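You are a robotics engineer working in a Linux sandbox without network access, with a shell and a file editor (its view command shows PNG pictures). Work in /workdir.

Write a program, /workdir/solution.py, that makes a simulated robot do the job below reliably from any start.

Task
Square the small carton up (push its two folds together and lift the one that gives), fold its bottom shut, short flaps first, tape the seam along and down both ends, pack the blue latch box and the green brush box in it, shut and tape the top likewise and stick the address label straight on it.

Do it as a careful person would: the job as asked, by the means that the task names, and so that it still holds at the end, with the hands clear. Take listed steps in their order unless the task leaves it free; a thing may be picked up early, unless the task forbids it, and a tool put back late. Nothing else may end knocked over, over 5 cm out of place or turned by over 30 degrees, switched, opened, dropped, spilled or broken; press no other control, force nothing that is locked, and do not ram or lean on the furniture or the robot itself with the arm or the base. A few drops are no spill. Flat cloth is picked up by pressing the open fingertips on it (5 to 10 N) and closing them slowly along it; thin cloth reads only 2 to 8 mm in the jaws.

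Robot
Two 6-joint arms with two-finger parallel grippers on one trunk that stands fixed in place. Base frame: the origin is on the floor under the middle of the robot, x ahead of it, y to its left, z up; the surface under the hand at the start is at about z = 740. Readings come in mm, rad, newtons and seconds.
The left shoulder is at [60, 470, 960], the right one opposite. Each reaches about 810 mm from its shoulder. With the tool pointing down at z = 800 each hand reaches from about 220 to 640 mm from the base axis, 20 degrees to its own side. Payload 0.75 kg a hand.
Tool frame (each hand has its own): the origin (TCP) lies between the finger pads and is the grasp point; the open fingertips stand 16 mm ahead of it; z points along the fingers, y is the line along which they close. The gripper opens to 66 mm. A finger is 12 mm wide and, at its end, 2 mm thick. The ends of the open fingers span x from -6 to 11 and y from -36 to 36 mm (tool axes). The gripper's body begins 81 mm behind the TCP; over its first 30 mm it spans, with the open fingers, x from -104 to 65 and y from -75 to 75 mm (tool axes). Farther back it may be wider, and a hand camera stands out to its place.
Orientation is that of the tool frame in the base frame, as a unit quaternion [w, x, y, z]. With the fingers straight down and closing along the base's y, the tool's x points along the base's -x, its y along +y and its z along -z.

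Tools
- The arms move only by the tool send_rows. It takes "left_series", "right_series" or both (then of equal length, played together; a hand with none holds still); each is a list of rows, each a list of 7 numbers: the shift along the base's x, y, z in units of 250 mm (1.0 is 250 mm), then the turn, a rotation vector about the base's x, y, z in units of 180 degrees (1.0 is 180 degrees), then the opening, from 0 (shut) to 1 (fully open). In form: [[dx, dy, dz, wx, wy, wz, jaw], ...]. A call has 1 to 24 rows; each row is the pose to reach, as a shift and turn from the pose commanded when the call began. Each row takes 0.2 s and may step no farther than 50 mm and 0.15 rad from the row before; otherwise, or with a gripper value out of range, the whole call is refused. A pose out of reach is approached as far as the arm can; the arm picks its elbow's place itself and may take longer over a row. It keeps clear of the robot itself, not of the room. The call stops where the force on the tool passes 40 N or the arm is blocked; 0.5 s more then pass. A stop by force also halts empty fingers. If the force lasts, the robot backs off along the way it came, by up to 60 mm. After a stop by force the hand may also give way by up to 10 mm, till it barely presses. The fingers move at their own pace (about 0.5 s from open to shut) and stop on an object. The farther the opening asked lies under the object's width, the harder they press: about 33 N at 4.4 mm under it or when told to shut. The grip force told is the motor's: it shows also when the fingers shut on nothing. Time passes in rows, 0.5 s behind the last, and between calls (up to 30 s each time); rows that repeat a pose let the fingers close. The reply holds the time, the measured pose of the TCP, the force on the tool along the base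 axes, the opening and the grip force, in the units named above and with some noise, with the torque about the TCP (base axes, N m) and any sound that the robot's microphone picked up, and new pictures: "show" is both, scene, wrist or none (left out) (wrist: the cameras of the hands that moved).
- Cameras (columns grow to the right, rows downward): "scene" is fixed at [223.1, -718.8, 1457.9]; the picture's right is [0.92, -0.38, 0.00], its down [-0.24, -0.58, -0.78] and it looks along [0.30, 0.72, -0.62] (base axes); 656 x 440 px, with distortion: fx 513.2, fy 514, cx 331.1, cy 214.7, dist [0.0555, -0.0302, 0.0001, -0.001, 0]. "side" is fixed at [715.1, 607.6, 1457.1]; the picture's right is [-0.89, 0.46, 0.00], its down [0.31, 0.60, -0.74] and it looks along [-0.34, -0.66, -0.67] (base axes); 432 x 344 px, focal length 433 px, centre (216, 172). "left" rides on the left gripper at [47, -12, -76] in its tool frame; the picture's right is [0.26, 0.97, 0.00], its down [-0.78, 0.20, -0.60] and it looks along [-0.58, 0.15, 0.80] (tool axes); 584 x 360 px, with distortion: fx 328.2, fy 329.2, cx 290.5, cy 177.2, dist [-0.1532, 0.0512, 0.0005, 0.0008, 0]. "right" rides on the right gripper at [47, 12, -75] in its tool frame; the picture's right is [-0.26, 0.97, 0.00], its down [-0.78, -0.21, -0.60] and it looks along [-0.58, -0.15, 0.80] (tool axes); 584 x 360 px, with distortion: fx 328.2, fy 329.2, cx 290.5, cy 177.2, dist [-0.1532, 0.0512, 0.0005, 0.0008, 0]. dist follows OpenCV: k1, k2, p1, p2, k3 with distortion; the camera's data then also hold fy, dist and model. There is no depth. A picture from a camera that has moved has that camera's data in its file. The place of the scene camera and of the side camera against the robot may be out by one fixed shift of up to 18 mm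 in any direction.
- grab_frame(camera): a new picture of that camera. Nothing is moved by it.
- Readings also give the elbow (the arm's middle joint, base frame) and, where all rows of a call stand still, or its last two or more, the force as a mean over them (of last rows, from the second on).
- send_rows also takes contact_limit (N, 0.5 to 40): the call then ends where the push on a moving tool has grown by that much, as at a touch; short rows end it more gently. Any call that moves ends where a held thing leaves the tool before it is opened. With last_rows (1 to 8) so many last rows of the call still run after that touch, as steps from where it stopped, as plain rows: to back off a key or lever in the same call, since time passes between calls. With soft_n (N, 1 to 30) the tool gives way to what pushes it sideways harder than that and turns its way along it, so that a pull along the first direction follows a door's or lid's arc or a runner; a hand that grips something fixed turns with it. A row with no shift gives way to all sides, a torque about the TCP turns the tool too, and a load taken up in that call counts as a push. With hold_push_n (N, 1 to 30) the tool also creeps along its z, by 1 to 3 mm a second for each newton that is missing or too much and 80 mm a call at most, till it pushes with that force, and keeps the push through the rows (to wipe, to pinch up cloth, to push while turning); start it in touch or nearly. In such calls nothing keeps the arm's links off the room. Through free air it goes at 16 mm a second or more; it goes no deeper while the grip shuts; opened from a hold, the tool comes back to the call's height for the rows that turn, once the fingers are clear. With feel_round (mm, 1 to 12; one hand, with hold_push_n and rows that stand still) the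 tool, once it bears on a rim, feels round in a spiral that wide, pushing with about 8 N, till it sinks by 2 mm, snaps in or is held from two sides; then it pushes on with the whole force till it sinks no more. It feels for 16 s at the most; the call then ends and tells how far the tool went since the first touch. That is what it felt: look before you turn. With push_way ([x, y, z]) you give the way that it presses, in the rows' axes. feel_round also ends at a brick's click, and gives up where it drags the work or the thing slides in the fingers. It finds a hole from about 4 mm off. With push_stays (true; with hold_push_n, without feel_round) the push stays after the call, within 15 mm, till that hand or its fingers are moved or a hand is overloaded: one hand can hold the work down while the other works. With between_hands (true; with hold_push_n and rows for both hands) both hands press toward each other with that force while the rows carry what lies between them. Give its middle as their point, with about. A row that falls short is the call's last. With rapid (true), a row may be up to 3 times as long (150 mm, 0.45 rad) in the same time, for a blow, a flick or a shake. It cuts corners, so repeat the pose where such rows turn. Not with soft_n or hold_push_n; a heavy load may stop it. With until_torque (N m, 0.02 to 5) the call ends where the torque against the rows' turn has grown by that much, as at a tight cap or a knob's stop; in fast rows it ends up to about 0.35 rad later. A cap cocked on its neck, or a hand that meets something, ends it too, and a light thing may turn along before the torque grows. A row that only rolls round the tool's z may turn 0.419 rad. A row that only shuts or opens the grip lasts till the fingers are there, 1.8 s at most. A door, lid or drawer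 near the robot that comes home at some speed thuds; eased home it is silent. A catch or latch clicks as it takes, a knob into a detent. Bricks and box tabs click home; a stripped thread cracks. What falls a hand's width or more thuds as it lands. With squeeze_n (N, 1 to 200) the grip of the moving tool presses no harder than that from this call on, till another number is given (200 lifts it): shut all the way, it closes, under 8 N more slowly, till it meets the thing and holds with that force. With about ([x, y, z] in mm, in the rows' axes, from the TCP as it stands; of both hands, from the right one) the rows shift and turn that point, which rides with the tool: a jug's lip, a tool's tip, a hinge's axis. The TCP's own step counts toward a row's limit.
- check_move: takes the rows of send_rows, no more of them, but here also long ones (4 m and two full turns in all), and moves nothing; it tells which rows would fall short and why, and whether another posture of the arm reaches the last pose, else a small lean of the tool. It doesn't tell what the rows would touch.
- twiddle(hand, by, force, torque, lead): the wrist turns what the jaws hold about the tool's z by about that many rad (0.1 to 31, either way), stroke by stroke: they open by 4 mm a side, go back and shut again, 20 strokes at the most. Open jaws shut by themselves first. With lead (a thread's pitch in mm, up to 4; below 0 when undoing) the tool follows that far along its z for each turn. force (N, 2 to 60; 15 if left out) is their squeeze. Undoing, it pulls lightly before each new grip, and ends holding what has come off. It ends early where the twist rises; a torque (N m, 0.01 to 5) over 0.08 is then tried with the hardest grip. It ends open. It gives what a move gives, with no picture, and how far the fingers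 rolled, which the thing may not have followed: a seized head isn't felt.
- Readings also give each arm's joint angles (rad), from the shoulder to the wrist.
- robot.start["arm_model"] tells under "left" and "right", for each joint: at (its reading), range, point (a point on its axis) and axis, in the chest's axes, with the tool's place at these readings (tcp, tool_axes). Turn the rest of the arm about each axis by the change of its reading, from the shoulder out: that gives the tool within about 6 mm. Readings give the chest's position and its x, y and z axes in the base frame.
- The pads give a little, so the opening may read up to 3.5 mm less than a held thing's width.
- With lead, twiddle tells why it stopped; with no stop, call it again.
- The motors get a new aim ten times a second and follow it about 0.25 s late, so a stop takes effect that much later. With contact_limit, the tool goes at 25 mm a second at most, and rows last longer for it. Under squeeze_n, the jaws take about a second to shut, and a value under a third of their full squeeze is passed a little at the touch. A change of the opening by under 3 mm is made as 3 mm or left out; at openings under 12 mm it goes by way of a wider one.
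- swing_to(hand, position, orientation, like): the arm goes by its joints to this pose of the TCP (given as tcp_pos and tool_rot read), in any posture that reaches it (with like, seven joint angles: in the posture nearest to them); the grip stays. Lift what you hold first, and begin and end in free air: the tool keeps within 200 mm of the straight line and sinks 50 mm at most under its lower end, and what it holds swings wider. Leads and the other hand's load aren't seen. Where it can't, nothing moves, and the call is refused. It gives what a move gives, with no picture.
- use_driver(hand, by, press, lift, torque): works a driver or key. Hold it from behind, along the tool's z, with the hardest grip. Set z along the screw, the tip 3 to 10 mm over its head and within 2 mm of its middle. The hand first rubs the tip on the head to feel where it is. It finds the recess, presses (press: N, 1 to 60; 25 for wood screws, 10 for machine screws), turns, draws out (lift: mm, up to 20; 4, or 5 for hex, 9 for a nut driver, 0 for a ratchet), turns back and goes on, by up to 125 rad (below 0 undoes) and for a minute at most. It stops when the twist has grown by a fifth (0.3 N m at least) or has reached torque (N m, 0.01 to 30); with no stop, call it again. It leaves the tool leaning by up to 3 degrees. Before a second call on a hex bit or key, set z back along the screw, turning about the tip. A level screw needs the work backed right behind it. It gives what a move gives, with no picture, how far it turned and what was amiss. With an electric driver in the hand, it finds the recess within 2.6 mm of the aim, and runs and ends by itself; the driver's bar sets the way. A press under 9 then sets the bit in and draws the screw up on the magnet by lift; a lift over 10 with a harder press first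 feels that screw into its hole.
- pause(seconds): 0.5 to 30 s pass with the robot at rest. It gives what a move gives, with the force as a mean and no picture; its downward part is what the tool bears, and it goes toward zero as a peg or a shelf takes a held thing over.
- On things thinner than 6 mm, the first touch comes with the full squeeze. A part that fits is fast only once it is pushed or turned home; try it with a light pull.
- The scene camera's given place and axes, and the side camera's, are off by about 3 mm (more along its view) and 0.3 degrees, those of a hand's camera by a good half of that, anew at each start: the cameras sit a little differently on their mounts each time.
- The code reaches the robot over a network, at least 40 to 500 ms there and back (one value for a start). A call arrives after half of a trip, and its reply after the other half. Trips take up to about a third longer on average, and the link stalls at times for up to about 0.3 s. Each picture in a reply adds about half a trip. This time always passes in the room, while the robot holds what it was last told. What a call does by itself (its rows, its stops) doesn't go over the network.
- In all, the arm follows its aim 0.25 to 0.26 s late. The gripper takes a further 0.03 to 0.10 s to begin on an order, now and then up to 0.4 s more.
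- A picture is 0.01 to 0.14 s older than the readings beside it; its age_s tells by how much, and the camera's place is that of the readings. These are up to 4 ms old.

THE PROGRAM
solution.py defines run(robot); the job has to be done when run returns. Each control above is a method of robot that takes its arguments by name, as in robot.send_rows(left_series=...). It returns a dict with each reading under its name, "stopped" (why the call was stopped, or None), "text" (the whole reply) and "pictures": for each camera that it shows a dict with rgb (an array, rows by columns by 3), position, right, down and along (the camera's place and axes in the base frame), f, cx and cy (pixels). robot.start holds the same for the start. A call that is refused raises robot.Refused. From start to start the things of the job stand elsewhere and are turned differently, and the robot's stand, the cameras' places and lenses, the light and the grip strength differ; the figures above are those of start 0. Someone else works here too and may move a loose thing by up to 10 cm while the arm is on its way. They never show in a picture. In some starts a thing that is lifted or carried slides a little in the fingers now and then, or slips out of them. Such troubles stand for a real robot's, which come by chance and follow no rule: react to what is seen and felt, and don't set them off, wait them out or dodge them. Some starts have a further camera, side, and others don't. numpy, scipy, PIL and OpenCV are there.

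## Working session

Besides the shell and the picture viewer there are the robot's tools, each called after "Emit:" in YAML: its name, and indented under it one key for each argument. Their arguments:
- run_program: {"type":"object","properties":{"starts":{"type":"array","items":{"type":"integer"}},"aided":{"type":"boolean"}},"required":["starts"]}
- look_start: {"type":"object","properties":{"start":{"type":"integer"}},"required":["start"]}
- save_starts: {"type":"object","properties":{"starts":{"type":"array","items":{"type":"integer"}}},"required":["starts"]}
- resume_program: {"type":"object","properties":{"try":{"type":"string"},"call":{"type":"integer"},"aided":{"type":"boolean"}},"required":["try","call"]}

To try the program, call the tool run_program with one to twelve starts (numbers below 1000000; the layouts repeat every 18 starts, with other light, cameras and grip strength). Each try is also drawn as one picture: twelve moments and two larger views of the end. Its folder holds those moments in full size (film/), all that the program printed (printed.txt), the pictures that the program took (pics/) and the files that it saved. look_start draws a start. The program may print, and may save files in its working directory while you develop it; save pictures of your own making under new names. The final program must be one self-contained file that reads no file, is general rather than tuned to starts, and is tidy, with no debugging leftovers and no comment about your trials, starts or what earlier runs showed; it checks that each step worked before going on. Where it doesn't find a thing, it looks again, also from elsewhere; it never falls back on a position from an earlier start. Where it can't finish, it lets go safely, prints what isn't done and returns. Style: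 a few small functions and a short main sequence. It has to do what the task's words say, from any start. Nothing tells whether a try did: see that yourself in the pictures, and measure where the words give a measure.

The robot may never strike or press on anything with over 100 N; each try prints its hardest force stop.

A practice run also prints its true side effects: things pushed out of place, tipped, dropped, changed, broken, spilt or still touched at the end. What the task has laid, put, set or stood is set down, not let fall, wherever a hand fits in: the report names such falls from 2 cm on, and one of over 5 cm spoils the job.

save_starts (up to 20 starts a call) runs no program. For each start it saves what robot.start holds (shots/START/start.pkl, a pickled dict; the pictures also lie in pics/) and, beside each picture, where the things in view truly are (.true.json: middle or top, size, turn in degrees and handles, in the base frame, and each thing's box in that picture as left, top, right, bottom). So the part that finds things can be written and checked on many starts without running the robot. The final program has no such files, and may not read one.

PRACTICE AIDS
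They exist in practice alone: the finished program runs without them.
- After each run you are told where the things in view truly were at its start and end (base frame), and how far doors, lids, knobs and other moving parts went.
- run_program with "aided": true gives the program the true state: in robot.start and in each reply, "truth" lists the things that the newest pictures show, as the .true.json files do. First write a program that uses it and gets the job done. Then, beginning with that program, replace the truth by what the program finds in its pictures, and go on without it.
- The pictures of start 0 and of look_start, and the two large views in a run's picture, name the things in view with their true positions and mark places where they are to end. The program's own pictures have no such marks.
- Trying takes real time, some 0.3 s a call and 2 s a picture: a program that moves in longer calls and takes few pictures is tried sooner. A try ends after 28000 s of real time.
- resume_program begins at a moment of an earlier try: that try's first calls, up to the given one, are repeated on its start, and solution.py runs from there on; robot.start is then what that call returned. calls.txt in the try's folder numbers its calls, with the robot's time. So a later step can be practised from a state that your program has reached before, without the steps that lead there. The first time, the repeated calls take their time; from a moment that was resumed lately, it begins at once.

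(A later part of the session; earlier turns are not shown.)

```bash
cd /workdir; cat src/d_plan.py
```

```text
# ---------------------------------------------------------------- the hands' poses at the work
# A standing carton points its length to the left hand's end; the left hand also has the side that lies across.

FOLD_FINGER, TOP_FINGER = vec(2.5, -33, TIP), vec(2.5, 33, TIP)
TOP = HINGE[0] + BOARD                                   # the shut flaps' face, from the carton's middle
GRIP = vec(-193, 31, -11), rot(Y, -52) @ frame(-Z, -Y)   # the hand on the hanging tape gun, in the gun's axes
GUN_MASS, GUN_WEIGHT, GUN_FLEX = vec(-115, 48, 0), 4.5, math.radians(4.2) / 1000
SPLAY = 69                                               # how far the long flaps are bent outward
LEAN = 12                                                # of the hand that packs a box
SEATS = {BLUE: 35, GREEN: -35}                           # across the carton; the short flaps swing past the boxes' ends


def stop_pose(carton, out=0., up=0.):
    """The left fingertips on the table, against the flat carton's left fold."""
    return tip(carton.at(-LONG / 2 - 2 - out, 0, up - BOARD), tilt(carton.heading, 40, -90))


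def fold_pose(carton, angle, out=0., up=0., lean=15):
    """A right finger in the groove of the fold that rises."""
    c, s, _ = flat(angle)
    return tip(carton.at(LONG / 2 + WIDE * c + out, 0, WIDE * s + up), tilt(carton.heading + 180, lean, 90), FOLD_FINGER)


def bend_pose(carton, angle, along, up=0.):
    """The other finger on the wall that has become the top, with the first one lifted out of the groove."""
    return tip(carton.at(along, 0, WIDE * flat(angle)[1] + BOARD + up), tilt(carton.heading + 180, -3, 90), TOP_FINGER)


def pinch_pose(carton, out=0., up=0.):
    """The right hand, level, on the upper bottom flap of the lying carton."""
    c, s, _ = flat(carton.angles[0])
    return carton.at(WIDE * c, 58 + out, WIDE * s + BOARD / 2 + up), frame(-carton.across, -Z)


def hang_pose(carton, up=0.):
    """The same grip on the standing carton."""
    return carton.at(0, -(WIDE + BOARD) / 2, 58 + up), frame(-Z, carton.across)


def carry_pose(carton, up=0.):
    return tip(carton.at(0, -(WIDE + BOARD) / 2, HINGE[0] + 30 + up), frame(-Z, -carton.across))


def splay_pose(carton, hand, bend, up=0.):
    """Pinching a long flap that is bent outward."""
    s = SIDE[hand]
    pose = tip(carton.at(35 * s, s * (WIDE + BOARD) / 2, HINGE[0] + 44 + up), leaning(s * carton.along, 22, carton.across))
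    return swung(pose, carton.at(0, s * WIDE / 2, HINGE[0]), rot(s * carton.along, bend))


def hold_pose(carton, up=0., skew=0.):
    """The left hand on its short flap, whose wall may stand askew."""
    pose = tip(carton.at(LONG / 2 + 3, 0, HINGE[1] + 42 + up), leaning(carton.along, 5 + up / 5, -carton.along))
    return swung(pose, carton.at(LONG / 2), rot(Z, skew))


def crease_pose(carton, hand, inside, up, gap=SPAN):
    """Astride an end wall, the inner fingertip so far inside it and over the short flap's hinge."""
    out = SIDE[hand] * carton.along
    return tip(carton.at(SIDE[hand] * (LONG / 2 - inside), 0, HINGE[1] + up), leaning(out, 8, -out), vec(2.5, gap / 2, TIP))


def push_pose(carton, hand, bend, radius=55.):
    """Shut fingertips on the outside of a long flap."""
    s = SIDE[hand]
    point = carton.at(0, s * WIDE / 2, HINGE[0]) + rot(-s * carton.along, bend) @ (radius * Z + 5 * s * carton.across)
    return tip(point, tilt(carton.heading + 45 + 90 * s, 45, 180))


def roof_pose(carton, up=0.):
    """The left hand astride the seam, holding both long flaps down."""
    return tip(carton.at(10, 0, TOP + up), tilt(carton.heading + 180, 40, 180))


def side_pose(carton, up=0., out=0.):
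    """The left hand holding the carton down beside the seam."""
    return tip(carton.at(10, 60 + out, TOP + up), tilt(carton.heading + 120, 42))


def rest_pose(gun, up=0., ahead=0.):
    """The right hand on the handle of the lying tape gun."""
    return gun.at(ahead - 190, -31, up - 2), leaning(-gun.along, 10, gun.across)


def tape_pose(carton, along, up, pitch, force=np.zeros(3)):
    """The gun's roller in line with the seam, its handle at a pitch; the grip gives under the force and the weight."""
    axes = np.column_stack([-carton.along, Z, -carton.across]) @ rz(-math.radians(pitch))
    torque = np.cross(-axes @ GRIP[0], force) + np.cross(axes @ (GUN_MASS - GRIP[0]), GUN_WEIGHT * Z)
    return carton.at(along, 0, TOP + up) + axes @ GRIP[0], turn(GUN_FLEX * (torque @ axes[:, 2]) * axes[:, 2]) @ axes @ GRIP[1]


def clamp_pose(carton, hand, level, roll, lean, out=0., yaw=0.):
    """Open jaws astride one of two opposite upright edges, rolled about the diagonal between them."""
    s, bisector = SIDE[hand], unit(carton.along + carton.across)
    corner = carton.at(LONG / 2 + BOARD, WIDE / 2 + BOARD) - carton.centre
    middle = vec(*carton.centre[:2], level)
    pose = tip(middle + s * (corner + (out - 33) * bisector), leaning(s * bisector, 90 - lean, s * np.cross(Z, bisector)))
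    return swung(pose, middle, rot(Z, yaw) @ rot(corner, -roll))


def box_pose(box, lean=LEAN, up=0., cant=0.):
    """The left hand on a box, its body leaned along the box; cant tips both across, about the box's lower edge."""
    pose = tip(box.at(0, 0, 18 - box.half[2]), leaning(box.along, lean, box.across))
    return moved(swung(pose, box.at(0, np.sign(cant) * box.half[1], -box.half[2]), rot(box.along, cant)), up * Z)


def seat(carton, kind):
    """A box in its place in the carton, and the cant that keeps the hand off the wall."""
    box = Thing(carton.at(0, SEATS[kind], kind.level + 7 - carton.centre[2]), carton.heading, made(kind, (0, 0, 0)).half, kind)
    return box, -12 * np.sign(SEATS[kind])


def label_pose(point, heading, pitch):
    """Pinching the label's end, with a finger above it and one below."""
    return tip(point, leaning(-flat(heading), 90 - pitch, Z))


def peel_pose(label, pitch, along, up):
    return label_pose(label.at(along + 17 - label.half[0], 0, up), label.heading, pitch)


def lay_pose(carton, hand, along, up):
    s = SIDE[hand]
    return label_pose(carton.at(s * along, 35 * s, TOP + up), carton.heading + 90 + 90 * s, 22)


def dab_pose(carton, hand, along, up=0.):
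    """The other hand's fingertips on the label that a hand lays."""
    s = SIDE[hand]
    return tip(carton.at(s * along, 35 * s, TOP + up), tilt(carton.heading + (-60 if s > 0 else 150), 30))


# ---------------------------------------------------------------- where to work

def best(options, margins, enough):
    """The first option with margins of at least enough, or else the one whose least margin is largest."""
    choice, top = None, -np.inf
    for option in options:
        least = enough
        for margin in margins(option):
            least = min(least, margin)
            if least <= top:
                break
        else:
            choice, top = option, least
            if top >= enough:
                break
    return choice, top


def around(thing, offsets):
    """A thing at places round its own, the nearest first."""
    return (thing.to(thing.place + d) for d in sorted(offsets, key=lambda d: np.linalg.norm(d * (1, 1, 2))))


def bent(carton, *angles):
    return made(carton.kind, carton.place, angles)


def squaring_poses(carton):
    squared = Thing(carton.centre, carton.heading, angles=[90])
    yield from (('left', stop_pose(carton, out, up), 0) for out, up in ((0, 0), (15, 0), (20, 90)))
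    yield from (('right', fold_pose(carton, angle, 12), SPAN) for angle in (2, 45, 90))
    yield 'right', bend_pose(carton, 135, -40), SPAN
    yield from (('right', pinch_pose(squared, *p), SPAN) for p in ((0, 0), (100, 22)))


def splaying_poses(carton):
    return ((hand, splay_pose(carton, hand, *p), 0) for hand in HANDS for p in ((0, 52), (SPLAY, 0)))


def closing_poses(carton):
    for hand in HANDS:
        yield from ((hand, crease_pose(carton, hand, *p), SPAN) for p in ((-22, 95), (46, 0), (36, -38)))
        yield from ((hand, push_pose(carton, hand, *p), 0) for p in ((-68, 95), (0, 55), (100, 50)))
    yield from (('left', pose, SPAN) for pose in (roof_pose(carton), roof_pose(carton, 85), side_pose(carton), hold_pose(carton, 60)))
    yield from (('right', tape_pose(carton, *p), 22) for p in ((-150, -55, 110), (-95, 16, 98), (138, 10, 33), (160, -50, 58)))


def turning_poses(carton):
    for hand in HANDS:
        yield from ((hand, clamp_pose(carton, hand, *p), SPAN)
                    for p in ((844, 0, 30, 45), (955, 0, 10), (955, 90, 0), (955, 180, -10), (816, 180, -35, 50, -10)))


def packing_poses(carton):
    for kind in SEATS:
        box, cant = seat(carton, kind)
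        yield from (('left', box_pose(box, LEAN, up, cant), SPAN) for up in (0, 185))
    yield from splaying_poses(carton)


def labelling_poses(carton, hand):
    yield from ((hand, lay_pose(carton, hand, *p), 10) for p in ((25, 65), (39, 7), (150, 60)))
    yield from ((OTHER[hand], dab_pose(carton, hand, along), 0) for along in (-40, 48))


def working_poses(carton, hand):
    return itertools.chain(closing_poses(carton), closing_poses(upright(carton)), turning_poses(carton),
                           splaying_poses(carton), labelling_poses(upright(carton), hand))


def upright(carton):
    return Thing((*carton.centre[:2], ON_BOTTOM), carton.heading, carton.half, UPRIGHT, carton.angles)


def footprint(carton):
    """Points round where a standing carton is worked on and turned."""
    return np.array([vec(*carton.centre[:2], z) + 140 * flat(a) for a in range(0, 360, 10) for z in (760, 810)])


def swept(carton):
    """Points of a lying carton, flat and bent over."""
    places = grid(range(-215, 261, 25), range(-127, 128, 23))
    return np.array([carton.at(a, c, max(0, -0.85 * (a + LONG / 2))) for a, c in places])


LOOSE = (CARTON, BLUE.name, GREEN.name)


def plan_work(b):
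    """Where the carton is best shut and taped, and where packed."""
    def margins(carton, poses, inset):
        yield carton.centre[0] - b.front - inset
        yield b.clearance(footprint(carton), LOOSE)
        yield from (b.room(hand, pose, gap, LOOSE + (GUN.name,)) for hand, pose, gap in poses)

    hand, _ = plan_label(b, b.found[LABEL.name])
    offsets = grid(range(-90, 91, 10), range(-120, 121, 10), range(-14, 15, 7))
    work, _ = best(around(made(INVERTED, (370, -65, 137), [90]), offsets), lambda c: margins(c, working_poses(c, hand), 80), 10)
    packing, _ = best(around(upright(work), offsets[offsets[:, 2] == 0]), lambda c: margins(c, packing_poses(c), 70), 20)
    return work, packing


def squaring_margins(b, carton):
    yield carton.at(75)[0] - b.front - 60
    yield b.clearance(swept(carton), LOOSE) - 5
    yield from (b.room(hand, pose, gap, LOOSE) for hand, pose, gap in squaring_poses(carton))


def plan_squaring(b, carton):
    """The nearest place at which both hands can square the carton up, and the least margin there."""
    offsets = grid(range(-240, 141, 12), range(-120, 241, 12), [0])
    return best(around(carton, offsets), lambda place: squaring_margins(b, place), 15)


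def plan_grip(b, box):
    """The box headed to the end toward which the hand leans, and how far it leans."""
    options = [(box.to(box.place + (0, 0, flip)), lean) for lean in (LEAN, 0, -12, 24, -24, 36, -36, 45) for flip in (0, 180)]
    return best(options, lambda o: (b.room('left', box_pose(*o, up), SPAN, [box.kind.name]) for up in (0, 60)), 8)[0]


def traffic_of(b):
    """Points, low over the table, that the hands and the carton have yet to pass."""
    poses, points = [*working_poses(b.work, 'left'), *packing_poses(b.packing)], [footprint(b.work), footprint(b.packing)]
    carton = b.found[CARTON]
    if carton.kind is LYING:
        squaring, _ = plan_squaring(b, carton)
        poses += squaring_poses(squaring)
        points += [swept(squaring), bounds(carton).points(12)]
    points = np.vstack(points + [hull(pose, gap) for _, pose, gap in poses])
    return points[points[:, 2] < 830]


def parking_margins(b, spot, lean, traffic):
    corners, own = spot.points(5), [CARTON, spot.kind.name]
    yield min(corners[:, 0].min() - b.front, b.edge - corners[:, 1].max()) + 12
    yield b.clearance(corners, own)
    yield 8 + spot.distance(traffic) / 2
    opened = bounds(bent(b.packing, 90, -45, 0, -45, 0))
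    for pose in (box_pose(spot, *p) for p in ((LEAN, 0), (LEAN, 120), (lean, 0))):
        yield min(b.room('left', pose, SPAN, own), opened.distance(hull(pose, SPAN)))


def plan_parking(b, box, lean):
    """The nearest place for a box that is out of the way and from which it can be packed."""
    spots = grid(range(b.front + 25, 640, 15), range(-40, b.edge - 20, 15), range(0, 360, 30)) - box.place
    spots[:, 2] = nearest(spots[:, 2], 0, 360)
    traffic = traffic_of(b)
    return best(around(box, spots), lambda spot: parking_margins(b, spot, lean, traffic), 20)[0]


def plan_label(b, label):
    """The hand that takes the label, and its pitch."""
    options = [(hand, pitch) for hand in HANDS for pitch in (55, 62, 48)]
    return best(options, lambda o: (b.room(o[0], peel_pose(label, o[1], *p), 46, [LABEL.name, 'feeder']) for p in ((0, 0), (20, 130))), 8)[0]
```

```bash
cd /workdir; sed -n 1,280p src/e_job.py
```

```text
# ---------------------------------------------------------------- the boxes

def take_box(b, kind):
    """Lifts a box with the left hand; gives it headed as it is held, and the hand's lean."""
    def hover(box):
        pose = box_pose(*plan_grip(b, box), 75)
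        return moved(pose, 25 * pose[1][:, 0])

    if b.tries:
        locate(b, ['left'], b.found[kind.name])
    box, lean = plan_grip(b, approach(b, 'left', b.found[kind.name], hover))
    b.move({'left': box_pose(box, lean, 35)}, 20)
    b.trim('left')
    b.move({'left': box_pose(box, lean)}, 12)
    check(2 * box.half[2] - 6 < b.grip('left', 0) < 2 * box.half[1] + 3, f'the {kind.name} is not in the fingers')
    note(b, box)
    b.take_up('left', kind.name)
    b.shift({'left': 60 * Z}, 15)
    return box, lean


def set_box(b, lean, height, spot, cant=0.):
    """Lowers the box from a height onto a spot, lets go of it and comes up again."""
    def over(up):
        return {'left': box_pose(spot, lean, up, cant)}

    arm = b.left
    b.travel(over(height))
    b.move(over(0.6 * height))
    b.trim('left')
    b.move(over(12), 15)
    b.move(over(-1), 4)
    check(arm.gap > 2 * spot.half[2] - 6 and arm.miss[2] < 11, f'the {spot.kind.name} has not got to its place')
    b.release('left', (arm.gap + 7) / SPAN)
    b.move(over(25), 8)
    b.move(over(height), 20)
    note(b, spot)


def park(b, box, lean):
    set_box(b, lean, 70, plan_parking(b, box, lean))


def make_room(b):
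    """Chooses where to work, and moves the boxes out of the way."""
    b.work, b.packing = plan_work(b)
    traffic = traffic_of(b)
    for kind in sorted(SEATS, key=lambda kind: -b.found[kind.name].centre[1]):
        if min(parking_margins(b, *plan_grip(b, b.found[kind.name]), traffic)) < 12:
            park(b, *take_box(b, kind))
    b.home('left')


def is_packed(b, kind):
    """Looks into the carton: does the box lie there, clear of where the short flaps swing?"""
    carton = b.found[CARTON]
    views = look(b, ['left'], seat(carton, kind)[0].centre, 330)
    box, seen = recognise(views, seat(carton, kind)[0])
    if seen and (np.abs(carton.local(box.centre)[:2]) < (LONG / 2, WIDE / 2)).all():
        b.found[kind.name] = box
        b.things.pop(kind.name, None)
        return np.abs(carton.local(box.points())[:, 0]).max() < 62
    return False


def pack(b, kind):
    b.home('right')
    if b.tries and is_packed(b, kind):
        return
    box, lean = take_box(b, kind)
    if lean != LEAN:
        park(b, box, lean)
        box, lean = take_box(b, kind)
    set_box(b, lean, 185, *seat(b.found[CARTON], kind))
    check(is_packed(b, kind), f'the {kind.name} does not lie in its place in the carton')


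# ---------------------------------------------------------------- squaring the carton up

def drag(b):
    """Slides the flat carton under the right fingertips to where both hands can work on it."""
    for _ in range(4):
        carton = locate(b, ['right'], b.found[CARTON])
        goal, margin = plan_squaring(b, carton)
        if carton.angles[0] > 8 or min(squaring_margins(b, carton)) > margin - 9:
            return carton
        R, lag = tilt(bearing(carton.centre - SHOULDER['right']), 0), 9 * unit(goal.centre - carton.centre)
        b.travel({'right': tip(carton.at(75, 0, 50), R)})
        b.move({'right': tip(carton.at(75, 0, 9), R)}, 8, push={'right': -9 * Z})
        b.move({'right': tip(goal.at(75, 0, 9) + lag, R)}, 8)
        b.shift({'right': 40 * Z}, 10, push={'right': 0 * Z})
        note(b, goal)
    raise Failed('the carton does not slide to where the hands can square it up')


def keep_level(b, level, finger=FOLD_FINGER, within=0.7):
    for _ in range(3):
        off = level - b.right.where(finger)[2]
        if abs(off) > within:
            b.shift({'right': 0.9 * off * Z}, 5)


def raise_fold(b, carton, higher):
    """Pushes the two folds together and lifts the one that gives, until the walls stand. False if it does not give."""
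    def both(angle, out=0., up=0., left=0.):
        return {'left': stop_pose(carton, out, left), 'right': fold_pose(carton, angle, out, up)}

    def pushing(force, down=4):
        return {'left': force * carton.along - down * Z, 'right': -force * carton.along}

    start = carton.angles[0] if carton.angles[0] > 8 else 2
    b.travel(both(start, 14, 70, 80), {'left': 0, 'right': 1})
    b.move(both(start, 12, 8, 15))
    b.trim(*HANDS)
    if start == 2:
        b.move(both(0, 12, -BOARD), 5, push={'left': -4 * Z, 'right': -12 * Z})
        level = b.right.where(FOLD_FINGER)[2] + 8.7 + higher
        b.move(both(2, 6, level - TABLE - 8.7), 5, push=pushing(0))
        keep_level(b, level)
        b.shift({h: 6 * SIDE[h] * carton.along for h in HANDS}, 4, push=pushing(8))
        keep_level(b, level)
        b.shift({h: 0 * Z for h in HANDS}, push=pushing(20))
        keep_level(b, level)
        b.move(both(13), 4)
    for angle in range(30, 91, 15):
        if angle > start:
            b.move(both(angle, 0, -4), 8, push=pushing(6))
        if angle == 45 and np.linalg.norm(b.right.where(FOLD_FINGER) - b.left.where()) > 362:
            b.move(both(2, 2, 0), 8, push=pushing(4))
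            b.move(both(2, 20, 30, 30), push=pushing(0, 0))
            return False
    return True


def bend_walls(b, carton):
    """Pushes the walls past square and holds them down there, so that they spring back to square."""
    b.move({'right': fold_pose(carton, 90, lean=10)}, 8, push={'right': -10 * Z - 3 * carton.along})
    b.shift({'left': 40 * Z - 30 * carton.along}, push={'left': 0 * Z})
    note(b, bent(carton, 90))
    b.home('left')
    b.move({'right': [fold_pose(carton, angle, lean=8) for angle in (100, 110, 120)]}, 8, push={'right': -10 * Z})
    b.move({'right': bend_pose(carton, 122, -33)}, 4, push={'right': -12 * Z})
    low = bend_pose(carton, 135, -40)
    b.move({'right': low}, 5, push={'right': -8 * Z})
    keep_level(b, (low[0] + low[1] @ TOP_FINGER)[2], TOP_FINGER, 2)
    b.wait(6)
    b.move({'right': [bend_pose(carton, *p) for p in ((120, -25), (105, 0), (90, 20, 20))]}, 6, push={'right': 0 * Z})
    b.shift({'right': 45 * Z})


def square_up(b):
    for higher in (0, 2, -2, 4, -3.5, 1, 0):
        carton = drag(b)
        if raise_fold(b, carton, higher):
            bend_walls(b, carton)
            check(abs(locate(b, HANDS, bent(carton, 90)).angles[0] - 90) < 12, 'the carton does not stay square')
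            return
        b.home('left')
    raise Failed('neither fold of the carton gives')


def stand_up(b):
    """Takes the lying carton by a bottom flap and stands it on its top flaps."""
    carton = b.found[CARTON]
    if carton.kind is LYING:
        b.travel({'right': pinch_pose(carton, 100, 22)}, {'right': 1})
        b.trim('right')
        b.move({'right': [pinch_pose(carton, 30, 22), pinch_pose(carton)]}, 15)
        check(1 < b.grip('right', 0) < 6, 'the flap is not in the fingers')
        b.take_up('right', CARTON)
        lifted = moved(pinch_pose(carton), 50 * Z)
        high = vec(max(380, lifted[0][0] - 40), -160, 1035)
        b.move({'right': [lifted] + [(high, rot(-carton.along, pitch) @ lifted[1]) for pitch in (45, 90)]
                + [hang_pose(b.work, up) for up in (110, 20)]}, 15)
        b.trim('right')
        b.move({'right': hang_pose(b.work, -1)}, 6)
        b.release('right', 0.6)
        note(b, bent(b.work, 90, 0, 0, 0, 0))
        b.shift({'right': 120 * Z})
    locate(b, HANDS, b.found[CARTON])


# ---------------------------------------------------------------- the flaps

def splay(b, place):
    """Pinches both long flaps, carries the carton to a place by them and bends them outward, out of the way."""
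    def both(carton, *way):
        return {h: [splay_pose(carton, h, *p) for p in way] for h in HANDS}

    carton = b.found[CARTON]
    b.travel({h: splay_pose(carton, h, 0, 52) for h in HANDS}, {h: 0.9 for h in HANDS})
    b.trim(*HANDS)
    b.move(both(carton, (0, 0)), 15)
    b.move(both(carton, (0, 0), (0, 0), (0, 0)), jaws={h: 0 for h in HANDS})
    check(all(1 < arm.gap < 6 for arm in b.arm.values()), 'the long flaps are not in the fingers')
    b.move(both(carton, (0, 8)), 12)
    b.move(both(place, (0, 8), (0, 0)), 12)
    note(b, made(carton.kind, place.place, [90, -40, 0, -40, 0]))
    b.move(both(place, *((bend, 0) for bend in (15, 30, 45, 60, SPLAY))), 12)
    b.wait(1)
    b.move(both(place, (60, 0), (42, 0)), 12)
    b.move(both(place, (42, 0), (42, 0)), jaws={h: 0.5 for h in HANDS})
    b.move(both(place, (42, 50), (15, 90)))
    carton = locate(b, HANDS, b.found[CARTON])
    check(max(carton.angles[[1, 3]]) < -22, 'the long flaps do not stay out')


def crease(b, carton, hand, skew=0.):
    """Pushes a short flap in and squeezes it against its wall, so that it stays in; the other hand keeps the carton square."""
    def push(speed, *points):
        b.move({hand: [crease_pose(carton, hand, *p) for p in points]}, speed, push={hand: -3.5 * Z})
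        return b.arm[hand].miss[2] < 11

    b.move({hand: crease_pose(carton, hand, -22, 55)}, 20)
    push(10, (0, 55), (25, 48), (42, 28))
    for more in (1, 4, -3, 7):
        if b.left.jaw == 0:
            b.move({'left': hold_pose(carton, 0, -more * np.sign(skew))}, 3)
        if push(8, (46, 0), (44, -18)):
            break
        push(10, (42, 28))
    else:
        raise Failed('a short flap does not go in')
    check(push(10, (42, -26), (36, -37)) and b.grip(hand, 17 / SPAN) < 26, 'a short flap does not fold down')
    b.wait(2)
    b.move({hand: crease_pose(carton, hand, 59, -18)}, 6, {hand: 1}, {hand: 0 * Z})


def fold_short_flaps(b, place):
    """Slides the carton to a place by one short flap, and folds first the other and then that one."""
    carton = b.found[CARTON]
    skew = carton.angles[0] - 90
    b.travel({'left': hold_pose(carton, 60, skew)}, {'left': 1})
    b.trim('left')
    b.move({'left': hold_pose(carton, 0, skew)}, 20)
    check(1 < b.grip('left', 0) < 6, 'the short flap is not in the fingers')
    b.move({'left': hold_pose(place, 0, skew)}, 8)
    carton = note(b, carton.to(place.place))
    b.travel({'right': crease_pose(carton, 'right', -22, 95)}, {'right': 1})
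    crease(b, carton, 'right', skew)
    b.grip('left', 1)
    b.move({'left': [hold_pose(carton, 50), crease_pose(carton, 'left', -22, 95)]})
    crease(b, carton, 'left')
    b.move({h: [crease_pose(carton, h, *p) for p in ((52, 10), (25, 95))] for h in HANDS}, 15)


def fold_long_flaps(b):
    def both(*way):
        return {h: [push_pose(carton, h, *p) for p in way] for h in HANDS}

    carton = locate(b, HANDS, bent(b.found[CARTON], 90, -40, 92, -40, 92))
    b.travel({h: moved(push_pose(carton, h, -65, 70), 90 * Z + 30 * SIDE[h] * carton.across) for h in HANDS}, {h: 0 for h in HANDS})
    b.trim(*HANDS)
    b.move(both((-68, 95), (-62, 60)), 20)
    b.move(both(*((bend, 55) for bend in range(-45, 46, 15))), 12)
    b.move(both(*((bend, 50) for bend in (60, 75, 90, 100))), 10)
    b.wait(1)
    b.move(both((60, 50), (35, 55), (10, 120)), 15)
    carton = locate(b, HANDS, bent(carton, 90, 52, 92, 52, 92))
    check(min(carton.angles[[1, 3]]) > 25, 'the long flaps do not fold in')


def shut(b):
    """Folds the short flaps in, then the long ones."""
    work = b.work if b.found[CARTON].kind is INVERTED else upright(b.work)
    fold_short_flaps(b, work)
    fold_long_flaps(b)


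# ---------------------------------------------------------------- the tape

def take_gun(b):
    """Lifts the gun in an easy grip, so that it swings down until its handle bears on the hand, and then grips hard."""
    if GUN.name in b.fallen:
        locate(b, ['right'], b.found[GUN.name])
    arm, gun = b.right, approach(b, 'right', b.found[GUN.name], lambda gun: rest_pose(gun, 140, 90))
    b.move({'right': rest_pose(gun, 55)}, 25)
    b.trim('right')
    b.move({'right': rest_pose(gun)}, 10)
    b.grip('right', 0, squeeze_n=14)
```

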